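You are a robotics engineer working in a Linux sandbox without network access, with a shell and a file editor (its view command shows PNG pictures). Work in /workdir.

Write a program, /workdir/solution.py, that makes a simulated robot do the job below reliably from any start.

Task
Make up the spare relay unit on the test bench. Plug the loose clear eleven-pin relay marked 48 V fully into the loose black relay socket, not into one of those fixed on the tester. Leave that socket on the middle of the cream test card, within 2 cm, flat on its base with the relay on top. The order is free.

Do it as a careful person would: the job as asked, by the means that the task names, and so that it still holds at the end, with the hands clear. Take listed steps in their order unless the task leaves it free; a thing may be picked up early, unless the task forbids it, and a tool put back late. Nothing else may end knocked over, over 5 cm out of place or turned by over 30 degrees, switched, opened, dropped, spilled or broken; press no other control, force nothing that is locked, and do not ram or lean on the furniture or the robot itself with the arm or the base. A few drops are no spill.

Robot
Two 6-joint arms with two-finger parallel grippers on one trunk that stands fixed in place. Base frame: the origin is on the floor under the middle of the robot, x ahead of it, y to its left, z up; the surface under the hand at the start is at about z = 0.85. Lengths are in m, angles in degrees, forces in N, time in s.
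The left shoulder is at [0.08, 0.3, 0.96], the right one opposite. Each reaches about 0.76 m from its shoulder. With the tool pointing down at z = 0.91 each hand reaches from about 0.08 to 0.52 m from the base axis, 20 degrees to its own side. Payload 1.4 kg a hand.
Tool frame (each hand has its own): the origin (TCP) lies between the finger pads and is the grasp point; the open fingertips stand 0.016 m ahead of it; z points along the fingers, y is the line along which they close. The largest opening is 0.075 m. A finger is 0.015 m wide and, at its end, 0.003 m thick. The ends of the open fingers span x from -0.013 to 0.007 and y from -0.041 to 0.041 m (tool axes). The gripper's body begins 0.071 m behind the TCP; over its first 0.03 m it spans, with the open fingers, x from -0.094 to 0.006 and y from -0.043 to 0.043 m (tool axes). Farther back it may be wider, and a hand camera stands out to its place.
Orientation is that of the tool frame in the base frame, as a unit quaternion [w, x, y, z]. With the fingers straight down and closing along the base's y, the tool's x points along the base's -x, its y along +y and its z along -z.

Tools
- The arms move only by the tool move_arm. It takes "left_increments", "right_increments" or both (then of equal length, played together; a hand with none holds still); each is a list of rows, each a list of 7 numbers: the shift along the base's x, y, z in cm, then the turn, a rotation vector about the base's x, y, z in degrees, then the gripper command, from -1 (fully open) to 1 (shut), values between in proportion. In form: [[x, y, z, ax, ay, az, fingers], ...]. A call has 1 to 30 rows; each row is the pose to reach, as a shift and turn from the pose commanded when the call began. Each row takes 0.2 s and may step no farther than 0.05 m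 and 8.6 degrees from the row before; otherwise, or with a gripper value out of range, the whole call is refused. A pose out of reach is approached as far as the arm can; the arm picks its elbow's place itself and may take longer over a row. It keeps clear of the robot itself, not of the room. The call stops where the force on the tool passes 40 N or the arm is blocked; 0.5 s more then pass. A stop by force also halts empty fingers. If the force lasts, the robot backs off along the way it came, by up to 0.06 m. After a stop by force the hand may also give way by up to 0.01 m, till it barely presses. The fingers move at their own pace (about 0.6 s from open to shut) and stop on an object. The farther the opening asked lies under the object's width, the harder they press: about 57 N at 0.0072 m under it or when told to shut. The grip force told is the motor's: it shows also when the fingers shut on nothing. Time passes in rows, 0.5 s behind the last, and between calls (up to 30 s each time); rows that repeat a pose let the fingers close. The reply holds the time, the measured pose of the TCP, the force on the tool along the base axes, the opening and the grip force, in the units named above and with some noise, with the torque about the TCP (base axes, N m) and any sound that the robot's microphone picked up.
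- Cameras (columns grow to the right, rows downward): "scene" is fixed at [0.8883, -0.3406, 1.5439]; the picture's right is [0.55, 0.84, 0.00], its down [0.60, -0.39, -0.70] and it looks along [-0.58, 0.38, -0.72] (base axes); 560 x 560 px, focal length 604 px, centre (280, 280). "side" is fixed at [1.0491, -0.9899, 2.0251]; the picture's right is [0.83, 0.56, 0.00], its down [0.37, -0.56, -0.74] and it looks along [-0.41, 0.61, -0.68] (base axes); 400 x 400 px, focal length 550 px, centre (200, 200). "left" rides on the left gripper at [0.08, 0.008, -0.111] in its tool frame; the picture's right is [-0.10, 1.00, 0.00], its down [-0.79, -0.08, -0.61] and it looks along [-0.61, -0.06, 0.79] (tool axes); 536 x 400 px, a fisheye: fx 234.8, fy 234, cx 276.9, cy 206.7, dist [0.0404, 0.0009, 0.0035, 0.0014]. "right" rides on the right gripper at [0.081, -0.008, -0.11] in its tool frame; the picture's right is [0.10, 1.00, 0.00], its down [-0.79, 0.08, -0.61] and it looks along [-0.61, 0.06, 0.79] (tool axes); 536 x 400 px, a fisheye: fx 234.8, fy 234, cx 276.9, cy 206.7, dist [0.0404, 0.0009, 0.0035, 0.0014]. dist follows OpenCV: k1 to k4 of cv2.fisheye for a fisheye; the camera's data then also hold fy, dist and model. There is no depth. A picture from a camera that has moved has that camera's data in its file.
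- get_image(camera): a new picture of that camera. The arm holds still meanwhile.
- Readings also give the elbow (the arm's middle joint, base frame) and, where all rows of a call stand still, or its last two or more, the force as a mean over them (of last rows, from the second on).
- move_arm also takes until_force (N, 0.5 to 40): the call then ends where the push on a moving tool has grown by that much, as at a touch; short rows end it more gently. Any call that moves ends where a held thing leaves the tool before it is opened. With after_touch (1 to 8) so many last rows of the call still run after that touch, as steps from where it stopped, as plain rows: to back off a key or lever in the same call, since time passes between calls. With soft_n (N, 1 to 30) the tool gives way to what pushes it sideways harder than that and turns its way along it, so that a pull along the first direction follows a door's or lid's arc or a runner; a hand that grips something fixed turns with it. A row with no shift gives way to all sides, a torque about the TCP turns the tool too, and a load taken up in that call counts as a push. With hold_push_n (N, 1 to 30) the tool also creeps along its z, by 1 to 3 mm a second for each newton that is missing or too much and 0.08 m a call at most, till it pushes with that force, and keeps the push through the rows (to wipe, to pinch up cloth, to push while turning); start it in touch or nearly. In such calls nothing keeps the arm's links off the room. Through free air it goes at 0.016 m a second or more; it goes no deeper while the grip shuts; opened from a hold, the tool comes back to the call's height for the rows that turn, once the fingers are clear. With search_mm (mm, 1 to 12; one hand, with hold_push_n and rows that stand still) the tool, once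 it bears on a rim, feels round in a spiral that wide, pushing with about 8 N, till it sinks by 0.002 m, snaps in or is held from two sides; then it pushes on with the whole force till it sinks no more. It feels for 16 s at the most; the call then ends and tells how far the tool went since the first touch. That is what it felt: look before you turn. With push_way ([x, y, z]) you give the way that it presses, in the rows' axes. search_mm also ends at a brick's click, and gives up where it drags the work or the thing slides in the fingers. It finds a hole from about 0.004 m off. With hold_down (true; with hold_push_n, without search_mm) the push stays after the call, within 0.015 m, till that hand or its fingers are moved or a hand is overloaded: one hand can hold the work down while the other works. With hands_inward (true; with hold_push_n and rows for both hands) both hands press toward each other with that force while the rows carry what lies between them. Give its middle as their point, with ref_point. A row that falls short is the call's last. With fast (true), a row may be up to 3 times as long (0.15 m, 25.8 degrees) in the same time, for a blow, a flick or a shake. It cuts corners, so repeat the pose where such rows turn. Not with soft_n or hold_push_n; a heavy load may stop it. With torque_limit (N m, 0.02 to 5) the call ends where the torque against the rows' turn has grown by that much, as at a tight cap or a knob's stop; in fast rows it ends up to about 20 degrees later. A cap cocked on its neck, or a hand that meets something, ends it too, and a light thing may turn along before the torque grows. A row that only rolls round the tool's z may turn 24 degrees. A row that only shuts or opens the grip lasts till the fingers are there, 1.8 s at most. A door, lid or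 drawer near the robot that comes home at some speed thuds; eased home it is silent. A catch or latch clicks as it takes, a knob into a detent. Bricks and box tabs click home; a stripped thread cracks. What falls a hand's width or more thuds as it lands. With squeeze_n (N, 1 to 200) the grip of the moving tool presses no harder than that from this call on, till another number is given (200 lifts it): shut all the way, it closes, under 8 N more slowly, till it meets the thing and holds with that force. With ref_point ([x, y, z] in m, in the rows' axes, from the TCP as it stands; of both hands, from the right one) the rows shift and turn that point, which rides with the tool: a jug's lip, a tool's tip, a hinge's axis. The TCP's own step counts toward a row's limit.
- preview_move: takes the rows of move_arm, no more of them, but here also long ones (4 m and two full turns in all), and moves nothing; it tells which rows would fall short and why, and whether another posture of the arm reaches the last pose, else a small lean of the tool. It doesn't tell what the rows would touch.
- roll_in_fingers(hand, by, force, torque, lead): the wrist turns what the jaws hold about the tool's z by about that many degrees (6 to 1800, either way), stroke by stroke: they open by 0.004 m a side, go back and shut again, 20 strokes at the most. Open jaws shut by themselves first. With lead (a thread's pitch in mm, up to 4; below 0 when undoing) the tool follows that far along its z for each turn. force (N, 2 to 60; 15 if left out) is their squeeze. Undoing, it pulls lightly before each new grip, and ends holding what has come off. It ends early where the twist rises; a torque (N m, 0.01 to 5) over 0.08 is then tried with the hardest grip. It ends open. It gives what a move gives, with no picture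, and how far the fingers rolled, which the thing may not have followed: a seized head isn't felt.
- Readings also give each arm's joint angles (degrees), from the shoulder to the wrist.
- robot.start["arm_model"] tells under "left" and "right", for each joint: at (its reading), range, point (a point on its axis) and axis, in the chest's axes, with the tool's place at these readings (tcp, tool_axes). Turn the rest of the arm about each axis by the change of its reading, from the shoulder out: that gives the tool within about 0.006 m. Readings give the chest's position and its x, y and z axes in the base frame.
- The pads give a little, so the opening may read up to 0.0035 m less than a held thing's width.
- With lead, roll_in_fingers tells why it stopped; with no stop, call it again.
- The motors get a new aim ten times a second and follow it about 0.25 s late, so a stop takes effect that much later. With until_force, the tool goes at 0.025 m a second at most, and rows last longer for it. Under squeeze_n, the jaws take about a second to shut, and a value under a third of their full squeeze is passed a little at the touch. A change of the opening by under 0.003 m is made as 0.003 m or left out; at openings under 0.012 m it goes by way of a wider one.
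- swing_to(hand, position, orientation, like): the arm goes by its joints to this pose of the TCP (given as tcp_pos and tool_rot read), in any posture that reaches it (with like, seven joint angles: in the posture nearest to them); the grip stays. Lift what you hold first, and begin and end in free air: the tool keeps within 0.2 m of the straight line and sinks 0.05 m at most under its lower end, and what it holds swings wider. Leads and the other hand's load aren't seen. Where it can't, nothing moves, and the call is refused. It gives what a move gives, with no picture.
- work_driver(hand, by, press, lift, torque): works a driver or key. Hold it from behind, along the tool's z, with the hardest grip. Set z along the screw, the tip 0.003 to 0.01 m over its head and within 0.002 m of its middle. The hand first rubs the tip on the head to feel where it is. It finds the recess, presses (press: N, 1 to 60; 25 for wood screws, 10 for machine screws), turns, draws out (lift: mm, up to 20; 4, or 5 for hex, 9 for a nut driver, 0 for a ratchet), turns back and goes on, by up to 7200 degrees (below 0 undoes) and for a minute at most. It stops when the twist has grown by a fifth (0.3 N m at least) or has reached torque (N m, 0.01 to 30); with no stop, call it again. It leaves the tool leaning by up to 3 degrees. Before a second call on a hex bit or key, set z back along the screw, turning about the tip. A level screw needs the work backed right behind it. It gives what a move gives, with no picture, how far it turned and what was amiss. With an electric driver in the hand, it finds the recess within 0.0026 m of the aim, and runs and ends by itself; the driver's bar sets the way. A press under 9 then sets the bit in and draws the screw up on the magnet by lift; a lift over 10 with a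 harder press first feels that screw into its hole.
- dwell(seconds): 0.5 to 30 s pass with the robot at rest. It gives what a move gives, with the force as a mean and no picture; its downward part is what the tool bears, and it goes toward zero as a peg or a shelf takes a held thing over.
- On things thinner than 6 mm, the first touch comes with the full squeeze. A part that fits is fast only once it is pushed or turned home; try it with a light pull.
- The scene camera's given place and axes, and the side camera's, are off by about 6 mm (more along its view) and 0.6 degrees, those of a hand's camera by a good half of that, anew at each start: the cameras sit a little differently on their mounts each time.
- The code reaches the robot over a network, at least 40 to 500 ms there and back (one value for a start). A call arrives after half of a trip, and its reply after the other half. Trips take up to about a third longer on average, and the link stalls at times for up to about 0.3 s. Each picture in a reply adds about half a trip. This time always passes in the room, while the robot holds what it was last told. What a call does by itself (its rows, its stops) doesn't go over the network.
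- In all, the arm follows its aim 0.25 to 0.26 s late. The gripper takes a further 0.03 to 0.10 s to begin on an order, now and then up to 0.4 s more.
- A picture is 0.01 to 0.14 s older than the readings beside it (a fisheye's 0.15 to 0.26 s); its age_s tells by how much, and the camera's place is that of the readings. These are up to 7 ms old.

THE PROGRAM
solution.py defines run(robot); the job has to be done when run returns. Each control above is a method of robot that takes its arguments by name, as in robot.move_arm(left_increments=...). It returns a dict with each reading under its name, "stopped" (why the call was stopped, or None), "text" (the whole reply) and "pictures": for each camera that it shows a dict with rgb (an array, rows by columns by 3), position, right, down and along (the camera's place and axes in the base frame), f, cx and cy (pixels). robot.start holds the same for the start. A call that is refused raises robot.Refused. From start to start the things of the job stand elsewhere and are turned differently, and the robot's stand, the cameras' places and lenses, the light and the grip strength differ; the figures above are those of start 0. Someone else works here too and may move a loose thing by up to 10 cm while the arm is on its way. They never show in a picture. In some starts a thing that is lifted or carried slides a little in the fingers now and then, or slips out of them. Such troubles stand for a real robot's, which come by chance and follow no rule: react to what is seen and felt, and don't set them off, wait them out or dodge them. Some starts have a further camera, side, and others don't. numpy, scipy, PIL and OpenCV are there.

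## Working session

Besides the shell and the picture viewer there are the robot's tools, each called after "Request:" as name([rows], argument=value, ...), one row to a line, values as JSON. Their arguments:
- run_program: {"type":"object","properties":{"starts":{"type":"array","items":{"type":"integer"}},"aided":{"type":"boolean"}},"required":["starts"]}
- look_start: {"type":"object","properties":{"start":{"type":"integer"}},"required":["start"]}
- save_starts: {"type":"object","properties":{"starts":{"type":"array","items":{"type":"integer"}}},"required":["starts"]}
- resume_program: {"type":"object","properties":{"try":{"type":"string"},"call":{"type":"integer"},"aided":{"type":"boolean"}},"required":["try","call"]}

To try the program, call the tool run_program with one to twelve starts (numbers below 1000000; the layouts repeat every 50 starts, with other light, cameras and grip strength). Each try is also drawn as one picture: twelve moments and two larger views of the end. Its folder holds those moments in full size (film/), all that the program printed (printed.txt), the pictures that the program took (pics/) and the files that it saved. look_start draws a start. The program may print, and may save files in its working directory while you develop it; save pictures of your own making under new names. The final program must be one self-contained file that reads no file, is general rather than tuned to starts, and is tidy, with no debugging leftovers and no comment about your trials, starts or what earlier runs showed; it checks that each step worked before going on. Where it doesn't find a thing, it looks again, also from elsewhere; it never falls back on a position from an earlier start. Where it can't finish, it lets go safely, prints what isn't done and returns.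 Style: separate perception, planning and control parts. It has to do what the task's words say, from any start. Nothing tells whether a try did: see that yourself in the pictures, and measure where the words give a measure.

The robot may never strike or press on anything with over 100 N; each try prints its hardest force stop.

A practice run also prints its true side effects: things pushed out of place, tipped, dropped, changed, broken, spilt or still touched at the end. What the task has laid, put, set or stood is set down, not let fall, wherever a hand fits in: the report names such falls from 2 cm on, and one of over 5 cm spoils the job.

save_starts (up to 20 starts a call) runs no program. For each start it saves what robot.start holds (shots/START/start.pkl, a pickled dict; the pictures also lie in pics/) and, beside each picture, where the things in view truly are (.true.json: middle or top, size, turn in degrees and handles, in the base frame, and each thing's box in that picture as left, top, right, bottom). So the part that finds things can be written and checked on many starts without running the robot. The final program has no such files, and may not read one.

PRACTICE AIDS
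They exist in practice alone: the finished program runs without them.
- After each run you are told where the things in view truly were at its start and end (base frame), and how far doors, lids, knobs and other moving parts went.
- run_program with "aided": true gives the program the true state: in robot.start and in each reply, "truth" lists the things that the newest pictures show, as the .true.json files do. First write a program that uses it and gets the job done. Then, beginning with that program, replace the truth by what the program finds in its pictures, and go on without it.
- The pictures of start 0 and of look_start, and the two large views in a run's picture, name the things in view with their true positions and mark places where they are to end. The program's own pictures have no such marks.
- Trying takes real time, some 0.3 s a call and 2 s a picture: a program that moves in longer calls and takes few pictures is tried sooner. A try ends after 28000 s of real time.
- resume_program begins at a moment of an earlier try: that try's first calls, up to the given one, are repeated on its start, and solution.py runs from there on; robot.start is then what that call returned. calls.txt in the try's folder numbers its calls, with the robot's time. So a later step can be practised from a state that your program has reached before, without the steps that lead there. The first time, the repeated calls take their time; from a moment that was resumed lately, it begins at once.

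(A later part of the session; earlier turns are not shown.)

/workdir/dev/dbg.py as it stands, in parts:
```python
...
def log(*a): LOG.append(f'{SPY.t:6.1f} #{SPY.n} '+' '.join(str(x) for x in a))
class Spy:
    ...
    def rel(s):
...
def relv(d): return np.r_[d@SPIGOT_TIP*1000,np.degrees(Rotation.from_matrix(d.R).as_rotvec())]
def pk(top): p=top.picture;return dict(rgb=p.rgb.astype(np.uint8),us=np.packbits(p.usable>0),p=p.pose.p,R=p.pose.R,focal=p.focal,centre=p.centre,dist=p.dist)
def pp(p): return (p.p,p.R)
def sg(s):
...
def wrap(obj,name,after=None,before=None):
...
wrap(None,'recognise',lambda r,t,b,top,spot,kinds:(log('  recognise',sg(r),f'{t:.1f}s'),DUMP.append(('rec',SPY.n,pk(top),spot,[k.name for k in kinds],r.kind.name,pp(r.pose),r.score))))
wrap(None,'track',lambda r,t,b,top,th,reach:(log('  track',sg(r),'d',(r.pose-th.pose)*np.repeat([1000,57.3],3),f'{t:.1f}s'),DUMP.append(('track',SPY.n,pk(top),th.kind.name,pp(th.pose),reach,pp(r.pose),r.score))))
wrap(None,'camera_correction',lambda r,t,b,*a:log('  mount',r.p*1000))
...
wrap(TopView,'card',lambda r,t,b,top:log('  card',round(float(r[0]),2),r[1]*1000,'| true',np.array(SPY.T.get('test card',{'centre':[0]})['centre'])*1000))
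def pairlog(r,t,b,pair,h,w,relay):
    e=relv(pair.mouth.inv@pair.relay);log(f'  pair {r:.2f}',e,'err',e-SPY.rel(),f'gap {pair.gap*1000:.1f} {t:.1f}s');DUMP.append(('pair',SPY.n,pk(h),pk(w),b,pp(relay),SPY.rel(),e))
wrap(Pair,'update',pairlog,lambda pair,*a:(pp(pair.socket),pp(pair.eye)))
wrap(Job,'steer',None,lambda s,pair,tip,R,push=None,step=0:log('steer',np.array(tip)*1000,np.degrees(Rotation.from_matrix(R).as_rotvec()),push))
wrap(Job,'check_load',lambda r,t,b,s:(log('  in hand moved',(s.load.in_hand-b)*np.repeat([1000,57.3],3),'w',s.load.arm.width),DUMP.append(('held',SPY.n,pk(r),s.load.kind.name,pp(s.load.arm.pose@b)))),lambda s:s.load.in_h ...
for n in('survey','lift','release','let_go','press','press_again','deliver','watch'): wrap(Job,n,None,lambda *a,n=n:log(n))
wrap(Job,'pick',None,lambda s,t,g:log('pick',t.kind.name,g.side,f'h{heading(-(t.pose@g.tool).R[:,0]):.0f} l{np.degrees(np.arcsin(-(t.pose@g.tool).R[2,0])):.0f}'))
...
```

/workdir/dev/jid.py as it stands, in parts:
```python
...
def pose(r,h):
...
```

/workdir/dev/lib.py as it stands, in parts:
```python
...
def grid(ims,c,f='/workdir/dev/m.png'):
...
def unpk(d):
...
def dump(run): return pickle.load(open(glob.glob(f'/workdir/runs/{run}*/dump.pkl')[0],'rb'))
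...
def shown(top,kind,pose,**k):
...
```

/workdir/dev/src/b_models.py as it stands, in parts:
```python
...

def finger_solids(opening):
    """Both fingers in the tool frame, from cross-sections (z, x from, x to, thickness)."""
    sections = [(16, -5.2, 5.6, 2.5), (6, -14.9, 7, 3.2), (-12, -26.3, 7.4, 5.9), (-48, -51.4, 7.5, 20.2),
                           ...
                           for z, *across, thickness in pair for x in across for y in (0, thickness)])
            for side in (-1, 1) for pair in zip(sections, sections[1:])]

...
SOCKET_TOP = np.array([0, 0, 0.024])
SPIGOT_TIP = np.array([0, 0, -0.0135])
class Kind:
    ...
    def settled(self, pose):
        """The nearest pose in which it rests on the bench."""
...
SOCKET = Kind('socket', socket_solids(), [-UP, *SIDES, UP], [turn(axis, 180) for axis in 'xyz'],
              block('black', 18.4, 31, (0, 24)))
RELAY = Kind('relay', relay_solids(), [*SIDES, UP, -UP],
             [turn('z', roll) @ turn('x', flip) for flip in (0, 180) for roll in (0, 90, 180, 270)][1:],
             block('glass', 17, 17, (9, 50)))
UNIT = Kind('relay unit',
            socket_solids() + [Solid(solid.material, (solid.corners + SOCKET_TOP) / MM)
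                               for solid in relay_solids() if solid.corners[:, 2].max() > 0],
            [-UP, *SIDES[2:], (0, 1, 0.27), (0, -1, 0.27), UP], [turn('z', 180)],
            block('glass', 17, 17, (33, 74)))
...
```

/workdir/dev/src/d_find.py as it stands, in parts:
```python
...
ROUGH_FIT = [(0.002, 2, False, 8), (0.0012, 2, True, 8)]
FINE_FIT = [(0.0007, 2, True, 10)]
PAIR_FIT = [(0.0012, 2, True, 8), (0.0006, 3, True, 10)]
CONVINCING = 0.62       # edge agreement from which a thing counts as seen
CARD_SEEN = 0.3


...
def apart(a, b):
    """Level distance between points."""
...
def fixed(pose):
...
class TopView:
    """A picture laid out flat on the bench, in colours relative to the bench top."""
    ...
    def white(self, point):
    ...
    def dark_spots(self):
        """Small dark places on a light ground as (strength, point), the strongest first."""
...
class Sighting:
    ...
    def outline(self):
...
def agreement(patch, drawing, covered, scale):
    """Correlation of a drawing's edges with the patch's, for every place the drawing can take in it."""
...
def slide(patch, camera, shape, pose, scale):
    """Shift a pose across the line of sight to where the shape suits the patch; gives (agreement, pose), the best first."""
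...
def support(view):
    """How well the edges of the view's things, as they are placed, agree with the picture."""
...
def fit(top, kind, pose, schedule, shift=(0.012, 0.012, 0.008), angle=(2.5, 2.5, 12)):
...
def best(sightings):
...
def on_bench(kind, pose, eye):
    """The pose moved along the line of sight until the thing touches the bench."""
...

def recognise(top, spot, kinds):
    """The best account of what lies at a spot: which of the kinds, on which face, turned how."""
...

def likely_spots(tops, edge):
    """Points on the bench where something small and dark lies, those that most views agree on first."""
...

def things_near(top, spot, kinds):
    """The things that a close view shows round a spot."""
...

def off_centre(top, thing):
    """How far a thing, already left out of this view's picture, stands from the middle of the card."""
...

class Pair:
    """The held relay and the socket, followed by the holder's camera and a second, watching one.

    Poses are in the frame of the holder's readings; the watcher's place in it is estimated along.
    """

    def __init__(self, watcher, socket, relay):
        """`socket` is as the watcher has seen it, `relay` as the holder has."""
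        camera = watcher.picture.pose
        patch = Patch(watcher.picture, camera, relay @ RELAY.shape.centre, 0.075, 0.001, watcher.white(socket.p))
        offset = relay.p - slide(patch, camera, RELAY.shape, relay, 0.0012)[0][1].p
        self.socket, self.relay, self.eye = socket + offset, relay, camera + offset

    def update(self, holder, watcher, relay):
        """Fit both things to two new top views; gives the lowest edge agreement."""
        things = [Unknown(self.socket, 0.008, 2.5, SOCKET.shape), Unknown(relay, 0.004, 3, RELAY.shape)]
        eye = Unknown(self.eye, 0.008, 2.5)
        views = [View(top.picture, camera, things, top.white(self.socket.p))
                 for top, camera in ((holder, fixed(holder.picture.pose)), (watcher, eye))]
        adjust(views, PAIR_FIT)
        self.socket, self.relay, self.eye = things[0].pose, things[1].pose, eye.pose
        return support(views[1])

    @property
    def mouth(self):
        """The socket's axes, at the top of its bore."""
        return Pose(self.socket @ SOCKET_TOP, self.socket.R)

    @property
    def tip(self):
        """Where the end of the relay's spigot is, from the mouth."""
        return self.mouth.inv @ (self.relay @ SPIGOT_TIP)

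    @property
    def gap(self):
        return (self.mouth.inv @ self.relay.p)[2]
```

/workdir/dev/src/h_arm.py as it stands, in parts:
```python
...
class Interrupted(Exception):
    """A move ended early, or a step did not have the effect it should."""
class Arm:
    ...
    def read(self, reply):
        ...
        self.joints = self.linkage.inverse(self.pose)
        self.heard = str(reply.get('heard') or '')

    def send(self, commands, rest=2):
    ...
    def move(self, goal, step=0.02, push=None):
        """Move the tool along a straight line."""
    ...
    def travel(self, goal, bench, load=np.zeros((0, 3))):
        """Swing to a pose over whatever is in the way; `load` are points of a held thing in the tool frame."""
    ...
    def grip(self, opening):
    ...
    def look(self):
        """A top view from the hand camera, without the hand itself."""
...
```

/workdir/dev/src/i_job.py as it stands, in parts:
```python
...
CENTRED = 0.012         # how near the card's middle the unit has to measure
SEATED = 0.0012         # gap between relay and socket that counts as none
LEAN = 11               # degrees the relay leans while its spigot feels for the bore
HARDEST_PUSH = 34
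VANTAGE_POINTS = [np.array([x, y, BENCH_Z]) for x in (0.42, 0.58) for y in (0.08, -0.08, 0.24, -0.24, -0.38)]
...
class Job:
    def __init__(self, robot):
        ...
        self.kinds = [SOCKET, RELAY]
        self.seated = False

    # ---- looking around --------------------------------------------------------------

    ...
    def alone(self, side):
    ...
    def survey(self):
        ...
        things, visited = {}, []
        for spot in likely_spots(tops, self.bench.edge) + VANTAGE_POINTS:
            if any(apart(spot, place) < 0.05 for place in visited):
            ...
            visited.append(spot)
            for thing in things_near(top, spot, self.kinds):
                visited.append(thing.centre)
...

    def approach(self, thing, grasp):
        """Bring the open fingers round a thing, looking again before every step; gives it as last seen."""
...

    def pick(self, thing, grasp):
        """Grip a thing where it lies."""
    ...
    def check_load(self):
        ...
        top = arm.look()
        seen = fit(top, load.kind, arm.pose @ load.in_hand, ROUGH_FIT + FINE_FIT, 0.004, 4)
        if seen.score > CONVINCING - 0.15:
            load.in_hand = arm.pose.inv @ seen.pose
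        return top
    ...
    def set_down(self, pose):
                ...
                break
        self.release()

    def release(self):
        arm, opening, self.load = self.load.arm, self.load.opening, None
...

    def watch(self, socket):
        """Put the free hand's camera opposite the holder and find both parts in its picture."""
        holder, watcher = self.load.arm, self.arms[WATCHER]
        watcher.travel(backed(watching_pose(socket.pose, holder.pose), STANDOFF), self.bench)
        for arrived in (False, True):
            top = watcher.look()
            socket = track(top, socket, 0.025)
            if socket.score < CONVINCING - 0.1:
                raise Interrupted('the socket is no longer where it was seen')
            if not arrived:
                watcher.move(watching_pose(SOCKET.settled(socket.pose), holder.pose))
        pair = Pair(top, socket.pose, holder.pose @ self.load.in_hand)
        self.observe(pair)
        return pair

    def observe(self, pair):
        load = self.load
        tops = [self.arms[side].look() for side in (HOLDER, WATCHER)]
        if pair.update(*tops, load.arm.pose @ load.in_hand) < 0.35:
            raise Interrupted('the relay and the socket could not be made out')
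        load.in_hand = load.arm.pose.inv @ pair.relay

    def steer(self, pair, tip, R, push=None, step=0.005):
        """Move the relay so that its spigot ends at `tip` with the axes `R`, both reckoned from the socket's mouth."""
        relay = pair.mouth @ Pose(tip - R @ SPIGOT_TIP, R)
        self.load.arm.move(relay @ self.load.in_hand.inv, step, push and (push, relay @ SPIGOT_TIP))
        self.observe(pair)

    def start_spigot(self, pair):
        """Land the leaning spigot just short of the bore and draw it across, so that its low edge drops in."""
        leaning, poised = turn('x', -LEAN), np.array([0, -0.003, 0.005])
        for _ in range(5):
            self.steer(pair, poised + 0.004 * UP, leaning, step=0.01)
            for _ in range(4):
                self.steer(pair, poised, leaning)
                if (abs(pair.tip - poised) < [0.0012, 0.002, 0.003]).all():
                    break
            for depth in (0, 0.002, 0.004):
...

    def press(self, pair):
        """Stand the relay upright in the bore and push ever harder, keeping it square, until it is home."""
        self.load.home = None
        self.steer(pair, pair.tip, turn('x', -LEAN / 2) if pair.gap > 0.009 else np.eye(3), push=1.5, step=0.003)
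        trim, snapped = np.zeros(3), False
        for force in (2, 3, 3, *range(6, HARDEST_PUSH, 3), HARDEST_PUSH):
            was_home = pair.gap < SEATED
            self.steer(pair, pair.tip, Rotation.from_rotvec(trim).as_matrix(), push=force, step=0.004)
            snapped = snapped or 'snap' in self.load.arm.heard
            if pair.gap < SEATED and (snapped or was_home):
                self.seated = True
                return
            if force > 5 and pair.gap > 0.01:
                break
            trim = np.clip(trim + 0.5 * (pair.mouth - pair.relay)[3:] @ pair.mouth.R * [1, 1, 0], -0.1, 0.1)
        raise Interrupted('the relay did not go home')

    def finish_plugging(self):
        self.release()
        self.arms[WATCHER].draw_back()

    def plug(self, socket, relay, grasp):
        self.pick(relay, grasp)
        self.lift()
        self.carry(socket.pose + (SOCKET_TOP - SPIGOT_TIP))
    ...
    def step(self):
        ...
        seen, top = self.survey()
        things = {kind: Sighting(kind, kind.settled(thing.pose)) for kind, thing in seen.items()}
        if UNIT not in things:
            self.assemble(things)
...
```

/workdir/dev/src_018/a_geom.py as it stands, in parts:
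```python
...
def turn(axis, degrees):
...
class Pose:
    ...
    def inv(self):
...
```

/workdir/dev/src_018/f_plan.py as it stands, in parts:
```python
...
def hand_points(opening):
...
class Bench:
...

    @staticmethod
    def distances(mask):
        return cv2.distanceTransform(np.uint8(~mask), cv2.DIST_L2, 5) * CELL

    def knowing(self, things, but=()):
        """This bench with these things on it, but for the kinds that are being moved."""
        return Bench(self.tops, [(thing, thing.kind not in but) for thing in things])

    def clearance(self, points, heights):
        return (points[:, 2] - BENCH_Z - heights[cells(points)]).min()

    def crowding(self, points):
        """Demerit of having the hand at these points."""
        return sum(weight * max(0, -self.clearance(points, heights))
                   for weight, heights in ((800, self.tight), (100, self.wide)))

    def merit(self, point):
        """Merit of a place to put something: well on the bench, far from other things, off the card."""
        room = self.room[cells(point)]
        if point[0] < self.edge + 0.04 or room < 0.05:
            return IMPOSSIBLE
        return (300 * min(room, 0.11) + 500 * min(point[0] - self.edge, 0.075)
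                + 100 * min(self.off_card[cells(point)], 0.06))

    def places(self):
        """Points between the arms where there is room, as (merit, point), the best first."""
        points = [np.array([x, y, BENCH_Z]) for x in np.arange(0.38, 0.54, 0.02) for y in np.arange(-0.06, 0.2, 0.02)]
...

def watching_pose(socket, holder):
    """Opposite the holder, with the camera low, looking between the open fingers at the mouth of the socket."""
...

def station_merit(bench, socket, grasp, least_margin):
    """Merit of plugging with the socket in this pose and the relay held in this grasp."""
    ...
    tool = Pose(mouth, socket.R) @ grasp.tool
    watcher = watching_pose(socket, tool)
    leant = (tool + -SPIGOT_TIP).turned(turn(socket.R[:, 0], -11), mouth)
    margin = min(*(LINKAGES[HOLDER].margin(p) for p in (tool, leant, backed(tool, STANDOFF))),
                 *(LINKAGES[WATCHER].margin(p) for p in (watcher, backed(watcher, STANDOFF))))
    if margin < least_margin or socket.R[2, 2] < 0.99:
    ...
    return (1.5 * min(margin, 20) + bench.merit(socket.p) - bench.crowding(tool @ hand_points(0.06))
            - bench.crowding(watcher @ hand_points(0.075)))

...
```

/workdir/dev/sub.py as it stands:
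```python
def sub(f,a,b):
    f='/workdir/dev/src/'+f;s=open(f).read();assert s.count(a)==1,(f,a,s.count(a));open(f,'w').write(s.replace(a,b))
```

View /workdir/dev/m.png

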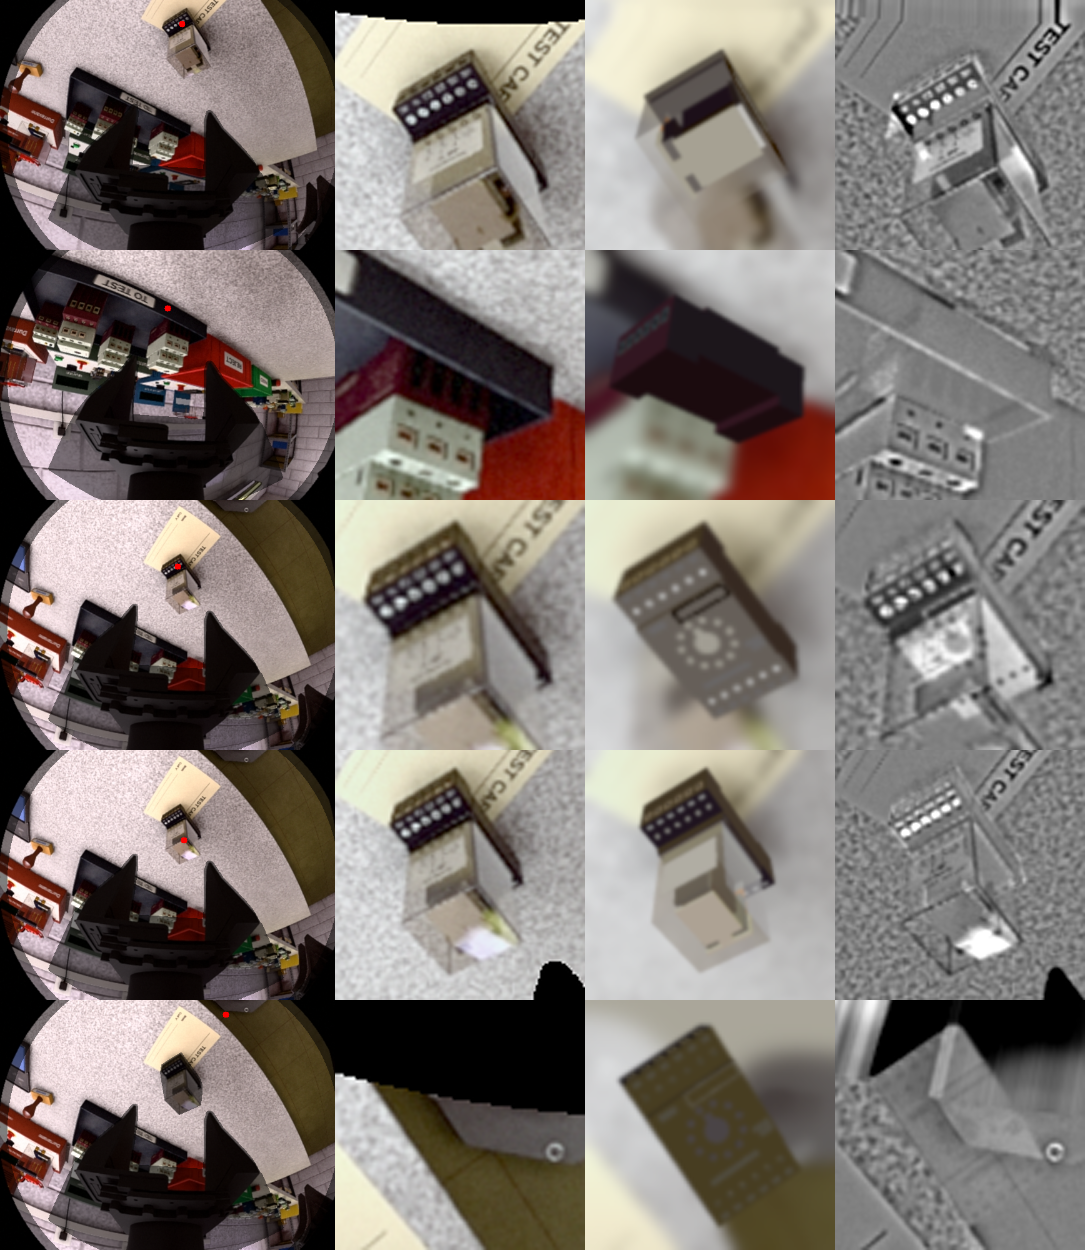

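```bash
cd /workdir/dev; cat > r7.py <<'E'
from lib import *
np.set_printoptions(precision=2)
D=dump('019_start1');ims=[]
for e in D:
    if (e[0]=='held' and e[3]=='relay') or (e[0]=='track' and e[1] in(50,52,54,80,163,167,171)):
        top=TopView(unpk(e[2]));pose=Pose(*e[4]);cam=top.picture.pose.p
        c=pose.inv@cam;g=np.degrees(np.arctan2(c[1],c[2]-.045));out=[];res=[]
        for a in range(6,34,3):
            q=pose.turned(turn(pose.R[:,0],a-g),pose@[0,0,.045]);r=fit(top,RELAY,q,ROUGH_FIT[1:]+FINE_FIT,.004,.1);out.append(r.score);res.append(r)
        print(e[0],e[1],round(g),np.array(out))
        if e[1] in(52,57,176,179): ims.append(np.hstack([shown(top,RELAY,res[i].pose,S=220) for i in(1,4)]))
print(list(range(6,34,3)));grid(ims,1)
E
export OMP_NUM_THREADS=1 OPENBLAS_NUM_THREADS=1; timeout 500 python r7.py
```

```text
track 50 21 [0.5  0.57 0.67 0.7  0.7  0.75 0.71 0.65 0.59 0.54]
track 52 11 [0.59 0.51 0.56 0.62 0.64 0.61 0.58 0.52 0.4  0.27]
track 54 12 [0.69 0.64 0.66 0.66 0.67 0.65 0.63 0.54 0.39 0.32]
held 57 8 [0.5  0.43 0.47 0.13 0.14 0.37 0.54 0.5  0.38 0.4 ]
track 80 12 [0.59 0.47 0.54 0.6  0.57 0.55 0.49 0.48 0.47 0.41]
held 91 10 [0.68 0.62 0.62 0.47 0.36 0.52 0.45 0.35 0.47 0.47]
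held 94 7 [0.84 0.83 0.84 0.83 0.85 0.84 0.8  0.79 0.75 0.71]
held 102 8 [0.81 0.81 0.84 0.84 0.86 0.86 0.82 0.8  0.74 0.71]
track 163 12 [0.6  0.52 0.55 0.61 0.57 0.58 0.53 0.5  0.49 0.44]
track 167 14 [0.52 0.52 0.54 0.56 0.57 0.58 0.44 0.35 0.24 0.15]
track 171 8 [0.47 0.46 0.52 0.6  0.57 0.53 0.51 0.45 0.39 0.4 ]
held 176 7 [0.28 0.32 0.32 0.35 0.41 0.33 0.28 0.39 0.46 0.43]
held 179 -5 [0.16 0.23 0.22 0.26 0.24 0.21 0.14 0.17 0.02 0.  ]
[6, 9, 12, 15, 18, 21, 24, 27, 30, 33]
```

View /workdir/dev/m.png

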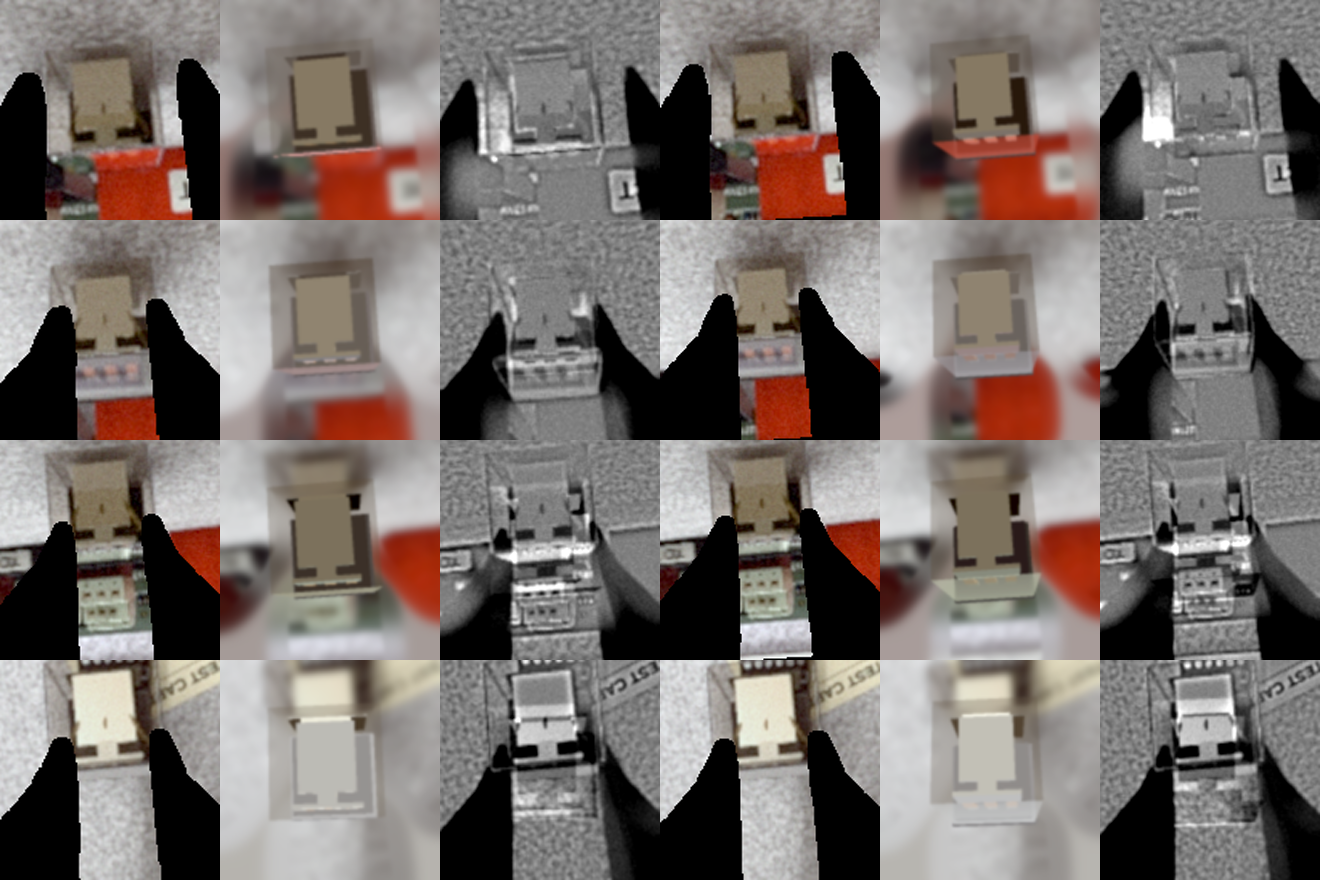

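```bash
cd /workdir/dev; python - <<'E'
from sub import sub
import re
def between(f,a,b,new):
    f='/workdir/dev/src/'+f;s=open(f).read();i=s.index(a);j=s.index(b,i) if b else len(s);open(f,'w').write(s[:i]+new+s[j:])
open('sub.py','a').write('''def between(f,a,b,new):
    f='/workdir/dev/src/'+f;s=open(f).read();assert s.count(a)==1,(a,s.count(a));i=s.index(a);j=s.index(b,i) if b else len(s);open(f,'w').write(s[:i]+new+s[j:])
''')
sub('b_models.py','def finger_solids(opening):\n    """Both fingers','def finger_solids(opening, sides=(-1, 1)):\n    """The fingers')
sub('b_models.py',"for side in (-1, 1) for pair in","for side in sides for pair in")
between('d_find.py','def recognise(','def likely_spots(','''def plausible(top, thing):
    """Whether a sighting lies on the bench and in full view."""
    corners = top.picture.pose.inv @ thing.outline
    return (thing.score > CONVINCING and abs(thing.outline[:, 2].min() - BENCH_Z) < 0.025
            and top.picture.sample(corners[None], 1)[1].mean() > 0.8)


def right_way_round(top, thing):
    """The best fitting of the poses that have much the same outline."""
    pose, middle = thing.pose, thing.pose @ thing.kind.body.mean(0)
    twins = [pose] + [pose.turned(pose.R @ R @ pose.R.T, middle) for R in thing.kind.twins]
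    return best(fit(top, thing.kind, twin, FINE_FIT) for twin in twins)


def recognise(top, spot, kinds):
    """The best account of what lies at a spot: which of the kinds, on which face, turned how."""
    camera = top.picture.pose
    patch = Patch(top.picture, camera, spot, 0.1 if UNIT in kinds else 0.075, 0.0022, top.white(spot))
    guesses = []
    for kind in kinds:
        for rest in kind.rests:
            turns = (turn('z', yaw) @ rest for yaw in range(0, 360, 18))
            poses = (on_bench(kind, Pose(spot - R @ kind.shape.centre, R), camera.p) for R in turns)
            slid = (slide(patch, camera, kind.shape, pose, 0.002)[0] for pose in poses)
            guesses.append(best(Sighting(kind, on_bench(kind, pose, camera.p), score) for score, pose in slid))
    guesses.sort(key=lambda guess: -guess.score)
    found = best(fit(top, guess.kind, guess.pose, ROUGH_FIT) for guess in guesses[:5])
    return right_way_round(top, found) if found.score > CONVINCING - 0.15 else found


def track(top, thing, reach, tilt):
    """A thing seen anew, within `reach` of where it is expected and turned by a few times `tilt` at most."""
    camera = top.picture.pose
    patch = Patch(top.picture, camera, thing.centre, 0.055 + reach, 0.0012, top.white(thing.centre))
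    guesses = [pose for _, pose in slide(patch, camera, thing.kind.shape, thing.pose, 0.0012)
               if 0.003 < np.linalg.norm(pose.p - thing.pose.p) < reach]
    stayed, *moved = (fit(top, thing.kind, pose, ROUGH_FIT[1:] + FINE_FIT, reach / 3, (tilt, tilt, 3 * tilt))
                      for pose in [thing.pose, *guesses])
    return best([stayed] + [seen for seen in moved if seen.score > stayed.score + 0.05])


''')
between('d_find.py','def things_near(','def off_centre(','''def things_near(top, spot, kinds, expected):
    """The things that a close view shows round a spot; each is left out of the picture once it is found."""
    things = []

    def accept(thing):
        if plausible(top, thing):
            things.append(thing)
            top.picture.hide(thing.outline, 1)
            return True
        return False

    for thing in expected:
        if apart(thing.centre, spot) < 0.1:
            seen = track(top, thing, 0.035, 2.5)
            if seen.score > CONVINCING + 0.1:
                accept(right_way_round(top, seen))
    for _, point in [dark for dark in top.dark_spots() if apart(dark[1], spot) < 0.1][:3]:
        while top.picture.sample(top.picture.pose.inv @ point[None, None], 1)[1].all():
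            if not accept(recognise(top, point, kinds)):
                break
    return things


''')
between('d_find.py','class Pair:',None,'''class Pair:
    """The held relay and the socket, followed by the holder's camera and by a watching one from two viewpoints.

    The two arms' readings disagree by more than the fit allows, so all poses are in the frame of the
    holder's readings, and the watcher's cameras are placed in it by way of the socket they see.
    """

    def __init__(self, watchers, sockets, relay):
        """`sockets` are as seen from each of the watcher's viewpoints, `relay` as seen by the holder."""
        self.sockets, self.socket, self.relay = sockets, sockets[0], relay
        self.up = sockets[0].R[:, 2]
        for top, socket in zip(watchers, sockets):
            eye = self.socket @ socket.inv @ top.picture.pose
            patch = Patch(top.picture, eye, relay @ RELAY.shape.centre, 0.075, 0.001, top.white(socket.p))
            self.socket = self.socket + (relay.p - slide(patch, eye, RELAY.shape, relay, 0.0012)[0][1].p)

    def update(self, holder, watchers, relay, tool):
        """Fit both things to new top views, with the holder's tool in this pose; gives the poorest edge agreement."""
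        things = [Unknown(self.socket, 0.008, 2.5, SOCKET.shape), Unknown(relay, 0.002, 1.5, RELAY.shape)]
        views = []
        for top, socket in zip(watchers, self.sockets):
            to_watcher = socket @ self.socket.inv
            eye = Unknown(to_watcher.inv @ top.picture.pose, 0.008, 2.5)
            for solid in finger_solids(0.034, [np.sign((tool.inv @ eye.pose.p)[1])]):
                top.picture.hide(to_watcher @ (tool @ solid.corners), 2)
            views.append(View(top.picture, eye, things, top.white(socket.p)))
        adjust(views, PAIR_FIT[:1])
        adjust([View(holder.picture, fixed(holder.picture.pose), things, holder.white(relay.p)), *views], PAIR_FIT[1:])
        self.socket, self.relay = (thing.pose for thing in things)
        self.sockets = [view.picture.pose @ view.camera.pose.inv @ self.socket for view in views]
        return min(support(view) for view in views)

    @property
    def mouth(self):
        """The socket's axes, at the top of its bore."""
        return Pose(self.socket @ SOCKET_TOP, self.socket.R)

    @property
    def level_mouth(self):
        """The same for the socket flat on the bench, should it have been tipped a little."""
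        R = self.socket.R @ Rotation.align_vectors([self.up @ self.sockets[0].R], [UP])[0].as_matrix()
        return Pose(self.socket.p + R @ SOCKET_TOP, R)

    @property
    def tip(self):
        """Where the end of the relay's spigot is, from the mouth."""
        return self.mouth.inv @ (self.relay @ SPIGOT_TIP)

    @property
    def gaps(self):
        """How high the corners of the relay's base plate stand over the socket."""
        corners = [(x, y, 0) for x in (-0.0175, 0.0175) for y in (-0.0175, 0.0175)]
        return (self.mouth.inv @ (self.relay @ corners))[:, 2]
''')
between('f_plan.py','def watching_pose(','def station_merit(','''def watching_poses(socket, holder):
    """Opposite the holder and half aside, with the camera low, looking between the fingers at the socket."""
    poses = []
    for towards in heading(-holder.R[:, 2]) - np.array([0, 45]):
        R = tool_axes(towards, 45)
        poses.append(Pose(socket.p + turn('z', towards) @ [-0.19, 0, 0.072] - R @ CAMERA, R))
    return poses


''')
sub('f_plan.py',"    watcher = watching_pose(socket, tool)\n","    watchers = watching_poses(socket, tool)\n")
sub('f_plan.py',"for p in (watcher, backed(watcher, STANDOFF))))","for p in (*watchers, backed(watchers[0], STANDOFF))))")
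sub('f_plan.py',"- bench.crowding(watcher @ hand_points(0.075)))","- max(bench.crowding(watcher @ hand_points(0.075)) for watcher in watchers))")
sub('h_arm.py',"        self.heard = str(reply.get('heard') or '')\n","")

sub('i_job.py',"        self.seated = False\n\n    # ---- looking","        self.things = {}\n        self.viewpoints, self.seated = [], False\n\n    # ---- looking")
sub('i_job.py',"        for spot in likely_spots(tops, self.bench.edge) + VANTAGE_POINTS:","        expected = list(self.things.values())\n        for spot in [thing.centre for thing in expected] + likely_spots(tops, self.bench.edge) + VANTAGE_POINTS:")
sub('i_job.py',"things_near(top, spot, self.kinds):","things_near(top, spot, self.kinds, expected):")
between('i_job.py','    def approach(','    def pick(','''    @staticmethod
    def sight(top, thing, reach, tilt):
        seen = track(top, thing, reach, tilt)
        if seen.score < STILL_THERE:
            raise Interrupted(f'the {thing.kind.name} is no longer where it was seen')
        return seen

    def approach(self, thing, grasp):
        """Bring the open fingers round a thing, looking again before every step; gives it as last seen."""
        arm = self.alone(grasp.side)
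        arm.grip(grasp.width + SLACK)
        arm.travel(backed(thing.pose @ grasp.tool, STANDOFF), self.bench)
        stages = [(STANDOFF, 0.008), (STANDOFF / 2, 0.005), (0, 0.0025)]
        for looks in range(12):
            # A thing's tilt shows best from a distance; closer in, only its place is followed.
            thing = self.sight(arm.look(), thing, 0.012 if looks else 0.035, 2.5 if len(stages) == 3 else 0.15)
            goal = thing.pose @ grasp.tool
            error = backed(goal, stages[0][0]) - arm.pose
            if max(np.linalg.norm(error[:3]), 0.04 * np.linalg.norm(error[3:])) < stages[0][1] + looks * 0.0003:
                stages.pop(0)
                if not stages:
                    return thing
            arm.move(backed(goal, stages[0][0]))
        raise Interrupted(f'the hand does not settle at the {thing.kind.name}')

''')
sub('i_job.py',"""        seen = fit(top, load.kind, arm.pose @ load.in_hand, ROUGH_FIT + FINE_FIT, 0.004, 4)
        if seen.score > CONVINCING - 0.15:
""","""        seen = track(top, Sighting(load.kind, arm.pose @ load.in_hand), 0.012, 0.15 if load.kind is RELAY else 3)
        if seen.score > CONVINCING:
""")
sub('i_job.py',"""                break
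        self.release()
""","""                break
        self.things[self.load.kind] = Sighting(self.load.kind, pose)
        self.release()
""")
between('i_job.py','    def watch(','    def start_spigot(','''    def watch(self, socket):
        """Bring the free hand's camera to the socket, and find both parts from each of its viewpoints."""
        holder, watcher = self.load.arm, self.arms[WATCHER]
        watcher.travel(backed(watching_poses(socket.pose, holder.pose)[0], STANDOFF), self.bench)
        socket = self.sight(watcher.look(), socket, 0.035, 2.5)
        self.viewpoints, tops, sockets = watching_poses(SOCKET.settled(socket.pose), holder.pose), [], []
        for viewpoint in self.viewpoints:
            watcher.move(viewpoint)
            tops.append(watcher.look())
            socket = self.sight(tops[-1], socket, 0.02, 2.5)
            sockets.append(socket.pose)
        pair = Pair(tops, sockets, holder.pose @ self.load.in_hand)
        self.observe(pair, tops)
        return pair

    def look_round(self):
        """A view from each of the watcher's viewpoints, beginning where it stands."""
        watcher, tops = self.arms[WATCHER], {}
        here, there = np.argsort([np.linalg.norm(pose.p - watcher.pose.p) for pose in self.viewpoints])
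        tops[here] = watcher.look()
        watcher.move(self.viewpoints[there])
        tops[there] = watcher.look()
        return [tops[0], tops[1]]

    def observe(self, pair, tops):
        load, own = self.load, self.check_load()
        if pair.update(own, tops, load.arm.pose @ load.in_hand, load.arm.pose) < STILL_THERE:
            raise Interrupted('the relay and the socket could not be made out')
        load.in_hand = load.arm.pose.inv @ pair.relay

    def steer(self, pair, tip, R, push=None, step=0.005):
        """Move the relay so that its spigot ends at `tip` with the axes `R`, both reckoned from the socket's mouth."""
        relay = pair.level_mouth @ Pose(tip - R @ SPIGOT_TIP, R)
        self.load.arm.move(relay @ self.load.in_hand.inv, step, push and (push, relay @ SPIGOT_TIP))
        self.observe(pair, self.look_round())

''')
between('i_job.py','    def press(','    def finish_plugging(','''    def press(self, pair):
        """Stand the relay upright in the bore and push ever harder, keeping it square, until it is home."""
        self.load.home = None
        self.things = {UNIT: Sighting(UNIT, SOCKET.settled(pair.socket))}
        if pair.gaps.mean() > 0.009:
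            self.steer(pair, pair.tip, turn('x', -LEAN / 2), push=1.5, step=0.003)
        force, trim, squarings = 3, np.zeros(3), 0
        while force < HARDEST_PUSH and squarings < 5:
            self.steer(pair, pair.tip * [0.5, 0.5, 1], Rotation.from_rotvec(trim).as_matrix(), push=force, step=0.004)
            if pair.gaps.mean() < SNAPPED:
                squarings += 1
                force = max(force + 1, 15)
                if pair.gaps.max() < SEATED and squarings > 1:
                    break
            elif force > 8 and pair.gaps.mean() > 0.011:
                break
            else:
                force += 3
            trim = np.clip(trim + 0.5 * (pair.level_mouth - pair.relay)[3:] @ pair.mouth.R * [1, 1, 0], -0.08, 0.08)
        self.seated = pair.gaps.mean() < SEATED
        if not self.seated:
            raise Interrupted('the relay did not go home')

''')
sub('i_job.py',"SEATED = 0.0012         # gap between relay and socket that counts as none\n","SEATED = 0.001          # gap between relay and socket that counts as none\nSNAPPED = 0.003         # gap from which the pins are past their catch\n")
sub('i_job.py',"""        things = {kind: Sighting(kind, kind.settled(thing.pose)) for kind, thing in seen.items()}
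""","""        things = self.things = {kind: Sighting(kind, kind.settled(thing.pose)) for kind, thing in seen.items()}
""")
sub('d_find.py',"CARD_SEEN = 0.3\n","STILL_THERE = 0.48      # the same for a thing that is being followed\nCARD_SEEN = 0.3\n")
s=open('dbg.py').read()
s=s.replace("lambda r,t,b,top,th,reach:(log('  track',sg(r),","lambda r,t,b,top,th,reach,tilt:(QUIET or log('  track',sg(r),").replace("pp(th.pose),reach,pp(r.pose)","pp(th.pose),(reach,tilt),pp(r.pose)")
i=s.index('def pairlog');j=s.index("wrap(Job,'steer'")
s=s[:i]+'''def pairlog(r,t,b,pair,h,w,relay,tool):
    e=relv(pair.mouth.inv@pair.relay);log(f'  pair {r:.2f}',e,'err',e-SPY.rel(),'gaps',pair.gaps*1000,'tip',(pair.mouth-pair.level_mouth)[3:]@pair.mouth.R*57.3,SPY.T['spare relay socket']['tilt'],f'{t:.1f}s');DUMP.append(('pair',SPY.n,*b,pp(relay),pp(tool),SPY.rel(),e))
wrap(Pair,'update',pairlog,lambda pair,h,w,*a:(pk(h),[pk(x) for x in w],(pp(pair.socket),[pp(x) for x in pair.sockets],pair.up)))
QUIET=False
def quiet(v):
    global QUIET;QUIET=v
'''+s[j:]
i=s.index("wrap(Job,'check_load'");j=s.index("for n in('survey'")
s=s[:i]+'''def held(r,t,b,s):
    quiet(False);d=(s.load.in_hand-b)*np.repeat([1000,57.3],3)
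    if abs(d).max()>1.5 or not d.any(): log('  in hand moved',d,'w',s.load.arm.width,f'{DUMP[-1][-1]:.2f}')
wrap(Job,'check_load',held,lambda s:(quiet(True),s.load.in_hand)[1])
wrap(Arm,'move',lambda r,t,b,a,goal,step=0,push=None:(lambda e:(not push) and abs(e).max()>3 and log('    miss',a.side,e,f'margin {a.linkage.margin(goal):.0f}'))((a.pose-goal)*np.repeat([1000,57.3],3)))
'''+s[j:]
open('dbg.py','w').write(s)
E
./build.sh dbg.py; python -c "import ast;ast.parse(open('/workdir/solution.py').read())"
```

```text
(no output)
```

Request:
run_program(starts=[3,4], aided=true)

```text
start 3: the program ran to its end; ended at 214 s after 88 calls; force stops 0; side effects: spare socket tipped; picture: runs/020_start3/film.png
truly, at the start (base frame, m): spare relay socket middle [0.539, 0.007, 0.862], turned -90.0 degrees; test card middle [0.479, -0.226, 0.85], turned 32.0 degrees; relay armature middle [0.485, 0.1, 0.865], slid to -0.0 (shut 0.0, open 0.002); eleven-pin relay middle [0.511, 0.1, 0.867], turned -90.0 degrees; ink pad middle [0.658, -0.46, 0.858], turned -90.0 degrees; rubber stamp middle [0.708, -0.358, 0.889], turned -75.0 degrees; four-pole contactor middle [0.726, -0.135, 0.899], turned -87.0 degrees; green box middle [0.76, 0.4, 0.888], turned -90.0 degrees; red box middle [0.755, 0.175, 0.888], turned -90.0 degrees; dusting brush middle [0.683, -0.562, 0.858], turned 2.0 degrees; overload relay middle [0.808, -0.206, 0.886], turned -98.0 degrees; black tray middle [0.765, -0.095, 0.864], turned -90.0 degrees; terminal screwdriver middle [0.765, 0.535, 0.865], turned -2.0 degrees; scorched contactor middle [0.717, 0.01, 0.896], turned -86.0 degrees
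truly, at the end (base frame, m): 
truly, parts that move: relay armature slides from 0 (shut) to 2 (open) mm: -0 at the start, -0 to -0 on the way, -0 at the end; relay tester main switch turns from 0 (shut) to 90 (open) degrees: 0 at the start, 0 to 0 on the way, 0 at the end; relay tester test button slides from 0 (shut) to 3 (open) mm: -0 at the start, -0 to -0 on the way, -0 at the end; contactor tester main switch turns from 0 (shut) to 90 (open) degrees: 0 at the start, 0 to 0 on the way, 0 at the end
right arm: stopped in row 4 (right hand): the held thing left the tool; the commanded pose is now the measured one
right arm: stopped in row 7 (right hand): the held thing left the tool; the commanded pose is now the measured one
no way to move the socket was found
no way to move the socket was found
no way to move the socket was found
no way to move the socket was found
Not done: the relay is not plugged in, and the unit is not on the test card.

start 4: the program ran to its end; ended at 304 s after 135 calls; force stops 1, the hardest at 40 N; side effects: plug relay is still touched; picture: runs/020_start4/film.png
truly, at the start (base frame, m): spare relay socket middle [0.386, 0.041, 0.862], turned -90.0 degrees; test card middle [0.373, -0.109, 0.85], turned 82.0 degrees; eleven-pin relay middle [0.411, 0.15, 0.867], turned -90.0 degrees; relay armature middle [0.385, 0.15, 0.865], slid to -0.0 (shut 0.0, open 0.002); ink pad middle [0.568, -0.41, 0.858], turned -90.0 degrees; rubber stamp middle [0.618, -0.308, 0.889], turned -75.0 degrees; red box middle [0.655, 0.225, 0.888], turned -90.0 degrees; dusting brush middle [0.593, -0.512, 0.858], turned 2.0 degrees; green box middle [0.66, 0.45, 0.888], turned -90.0 degrees; four-pole contactor middle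 [0.626, -0.085, 0.899], turned -87.0 degrees; contactor test plunger middle [0.625, -0.079, 0.941], slid to -0.0 (shut 0.0, open 0.004); contactor test plunger middle [0.62, 0.066, 0.935], slid to -0.0 (shut 0.0, open 0.004); scorched contactor middle [0.617, 0.06, 0.896], turned -86.0 degrees; overload relay middle [0.708, -0.156, 0.886], turned -98.0 degrees; black tray middle [0.665, -0.045, 0.864], turned -90.0 degrees; terminal screwdriver middle [0.665, 0.585, 0.865], turned -2.0 degrees
truly, at the end (base frame, m): spare relay socket middle [0.395, 0.002, 0.862], turned -25.0 degrees; test card middle [0.373, -0.109, 0.85], turned 82.0 degrees; eleven-pin relay middle [0.357, 0.047, 0.913], turned -12.0 degrees; relay armature middle [0.34, 0.067, 0.918], slid to -0.0 (shut 0.0, open 0.002); contactor test plunger middle [0.62, 0.066, 0.935], slid to -0.0 (shut 0.0, open 0.004); scorched contactor middle [0.617, 0.06, 0.896], turned -86.0 degrees; four-pole contactor middle [0.626, -0.085, 0.899], turned -87.0 degrees; contactor test plunger middle [0.625, -0.079, 0.941], slid to -0.0 (shut 0.0, open 0.004); black tray middle [0.665, -0.045, 0.864], turned -90.0 degrees; red box middle [0.655, 0.225, 0.888], turned -90.0 degrees; three-pole contactor middle [0.702, -0.015, 0.896], turned -96.0 degrees; overload relay middle [0.708, -0.156, 0.886], turned -98.0 degrees; rubber stamp middle [0.618, -0.308, 0.889], turned -75.0 degrees; ink pad middle [0.568, -0.41, 0.858], turned -90.0 degrees
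truly, parts that move: relay armature slides from 0 (shut) to 2 (open) mm: -0 at the start, -0 to -0 on the way, -0 at the end; contactor test plunger slides from 0 (shut) to 4 (open) mm: -0 at the start, -0 to -0 on the way, -0 at the end; overload stop button slides from 0 (shut) to 2 (open) mm: -0 at the start, -0 to -0 on the way, -0 at the end; overload reset button slides from 0 (shut) to 2 (open) mm: -0 at the start, -0 to -0 on the way, -0 at the end; relay tester main switch turns from 0 (shut) to 90 (open) degrees: 0 at the start, 0 to 0 on the way, 0 at the end
left arm: stopped in row 10 (left hand): the force on the tool passed its limit at 40 N (the readings are from after the stop); the commanded pose is now the measured one
left arm: held up on its way
left arm: held up on its way
left arm: held up on its way
left arm: held up on its way
left arm: held up on its way
left arm: held up on its way
left arm: held up on its way
left arm: held up on its way
left arm: held up on its way
left arm: held up on its way
left arm: held up on its way
left arm: held up on its way
left arm: held up on its way
left arm: held up on its way
left arm: held up on its way
left arm: held up on its way
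left arm: held up on its way
left arm: held up on its way
left arm: held up on its way
left arm: held up on its way
left arm: held up on its way
left arm: held up on its way
Not done: the relay is not plugged in, and the unit is not on the test card.
```

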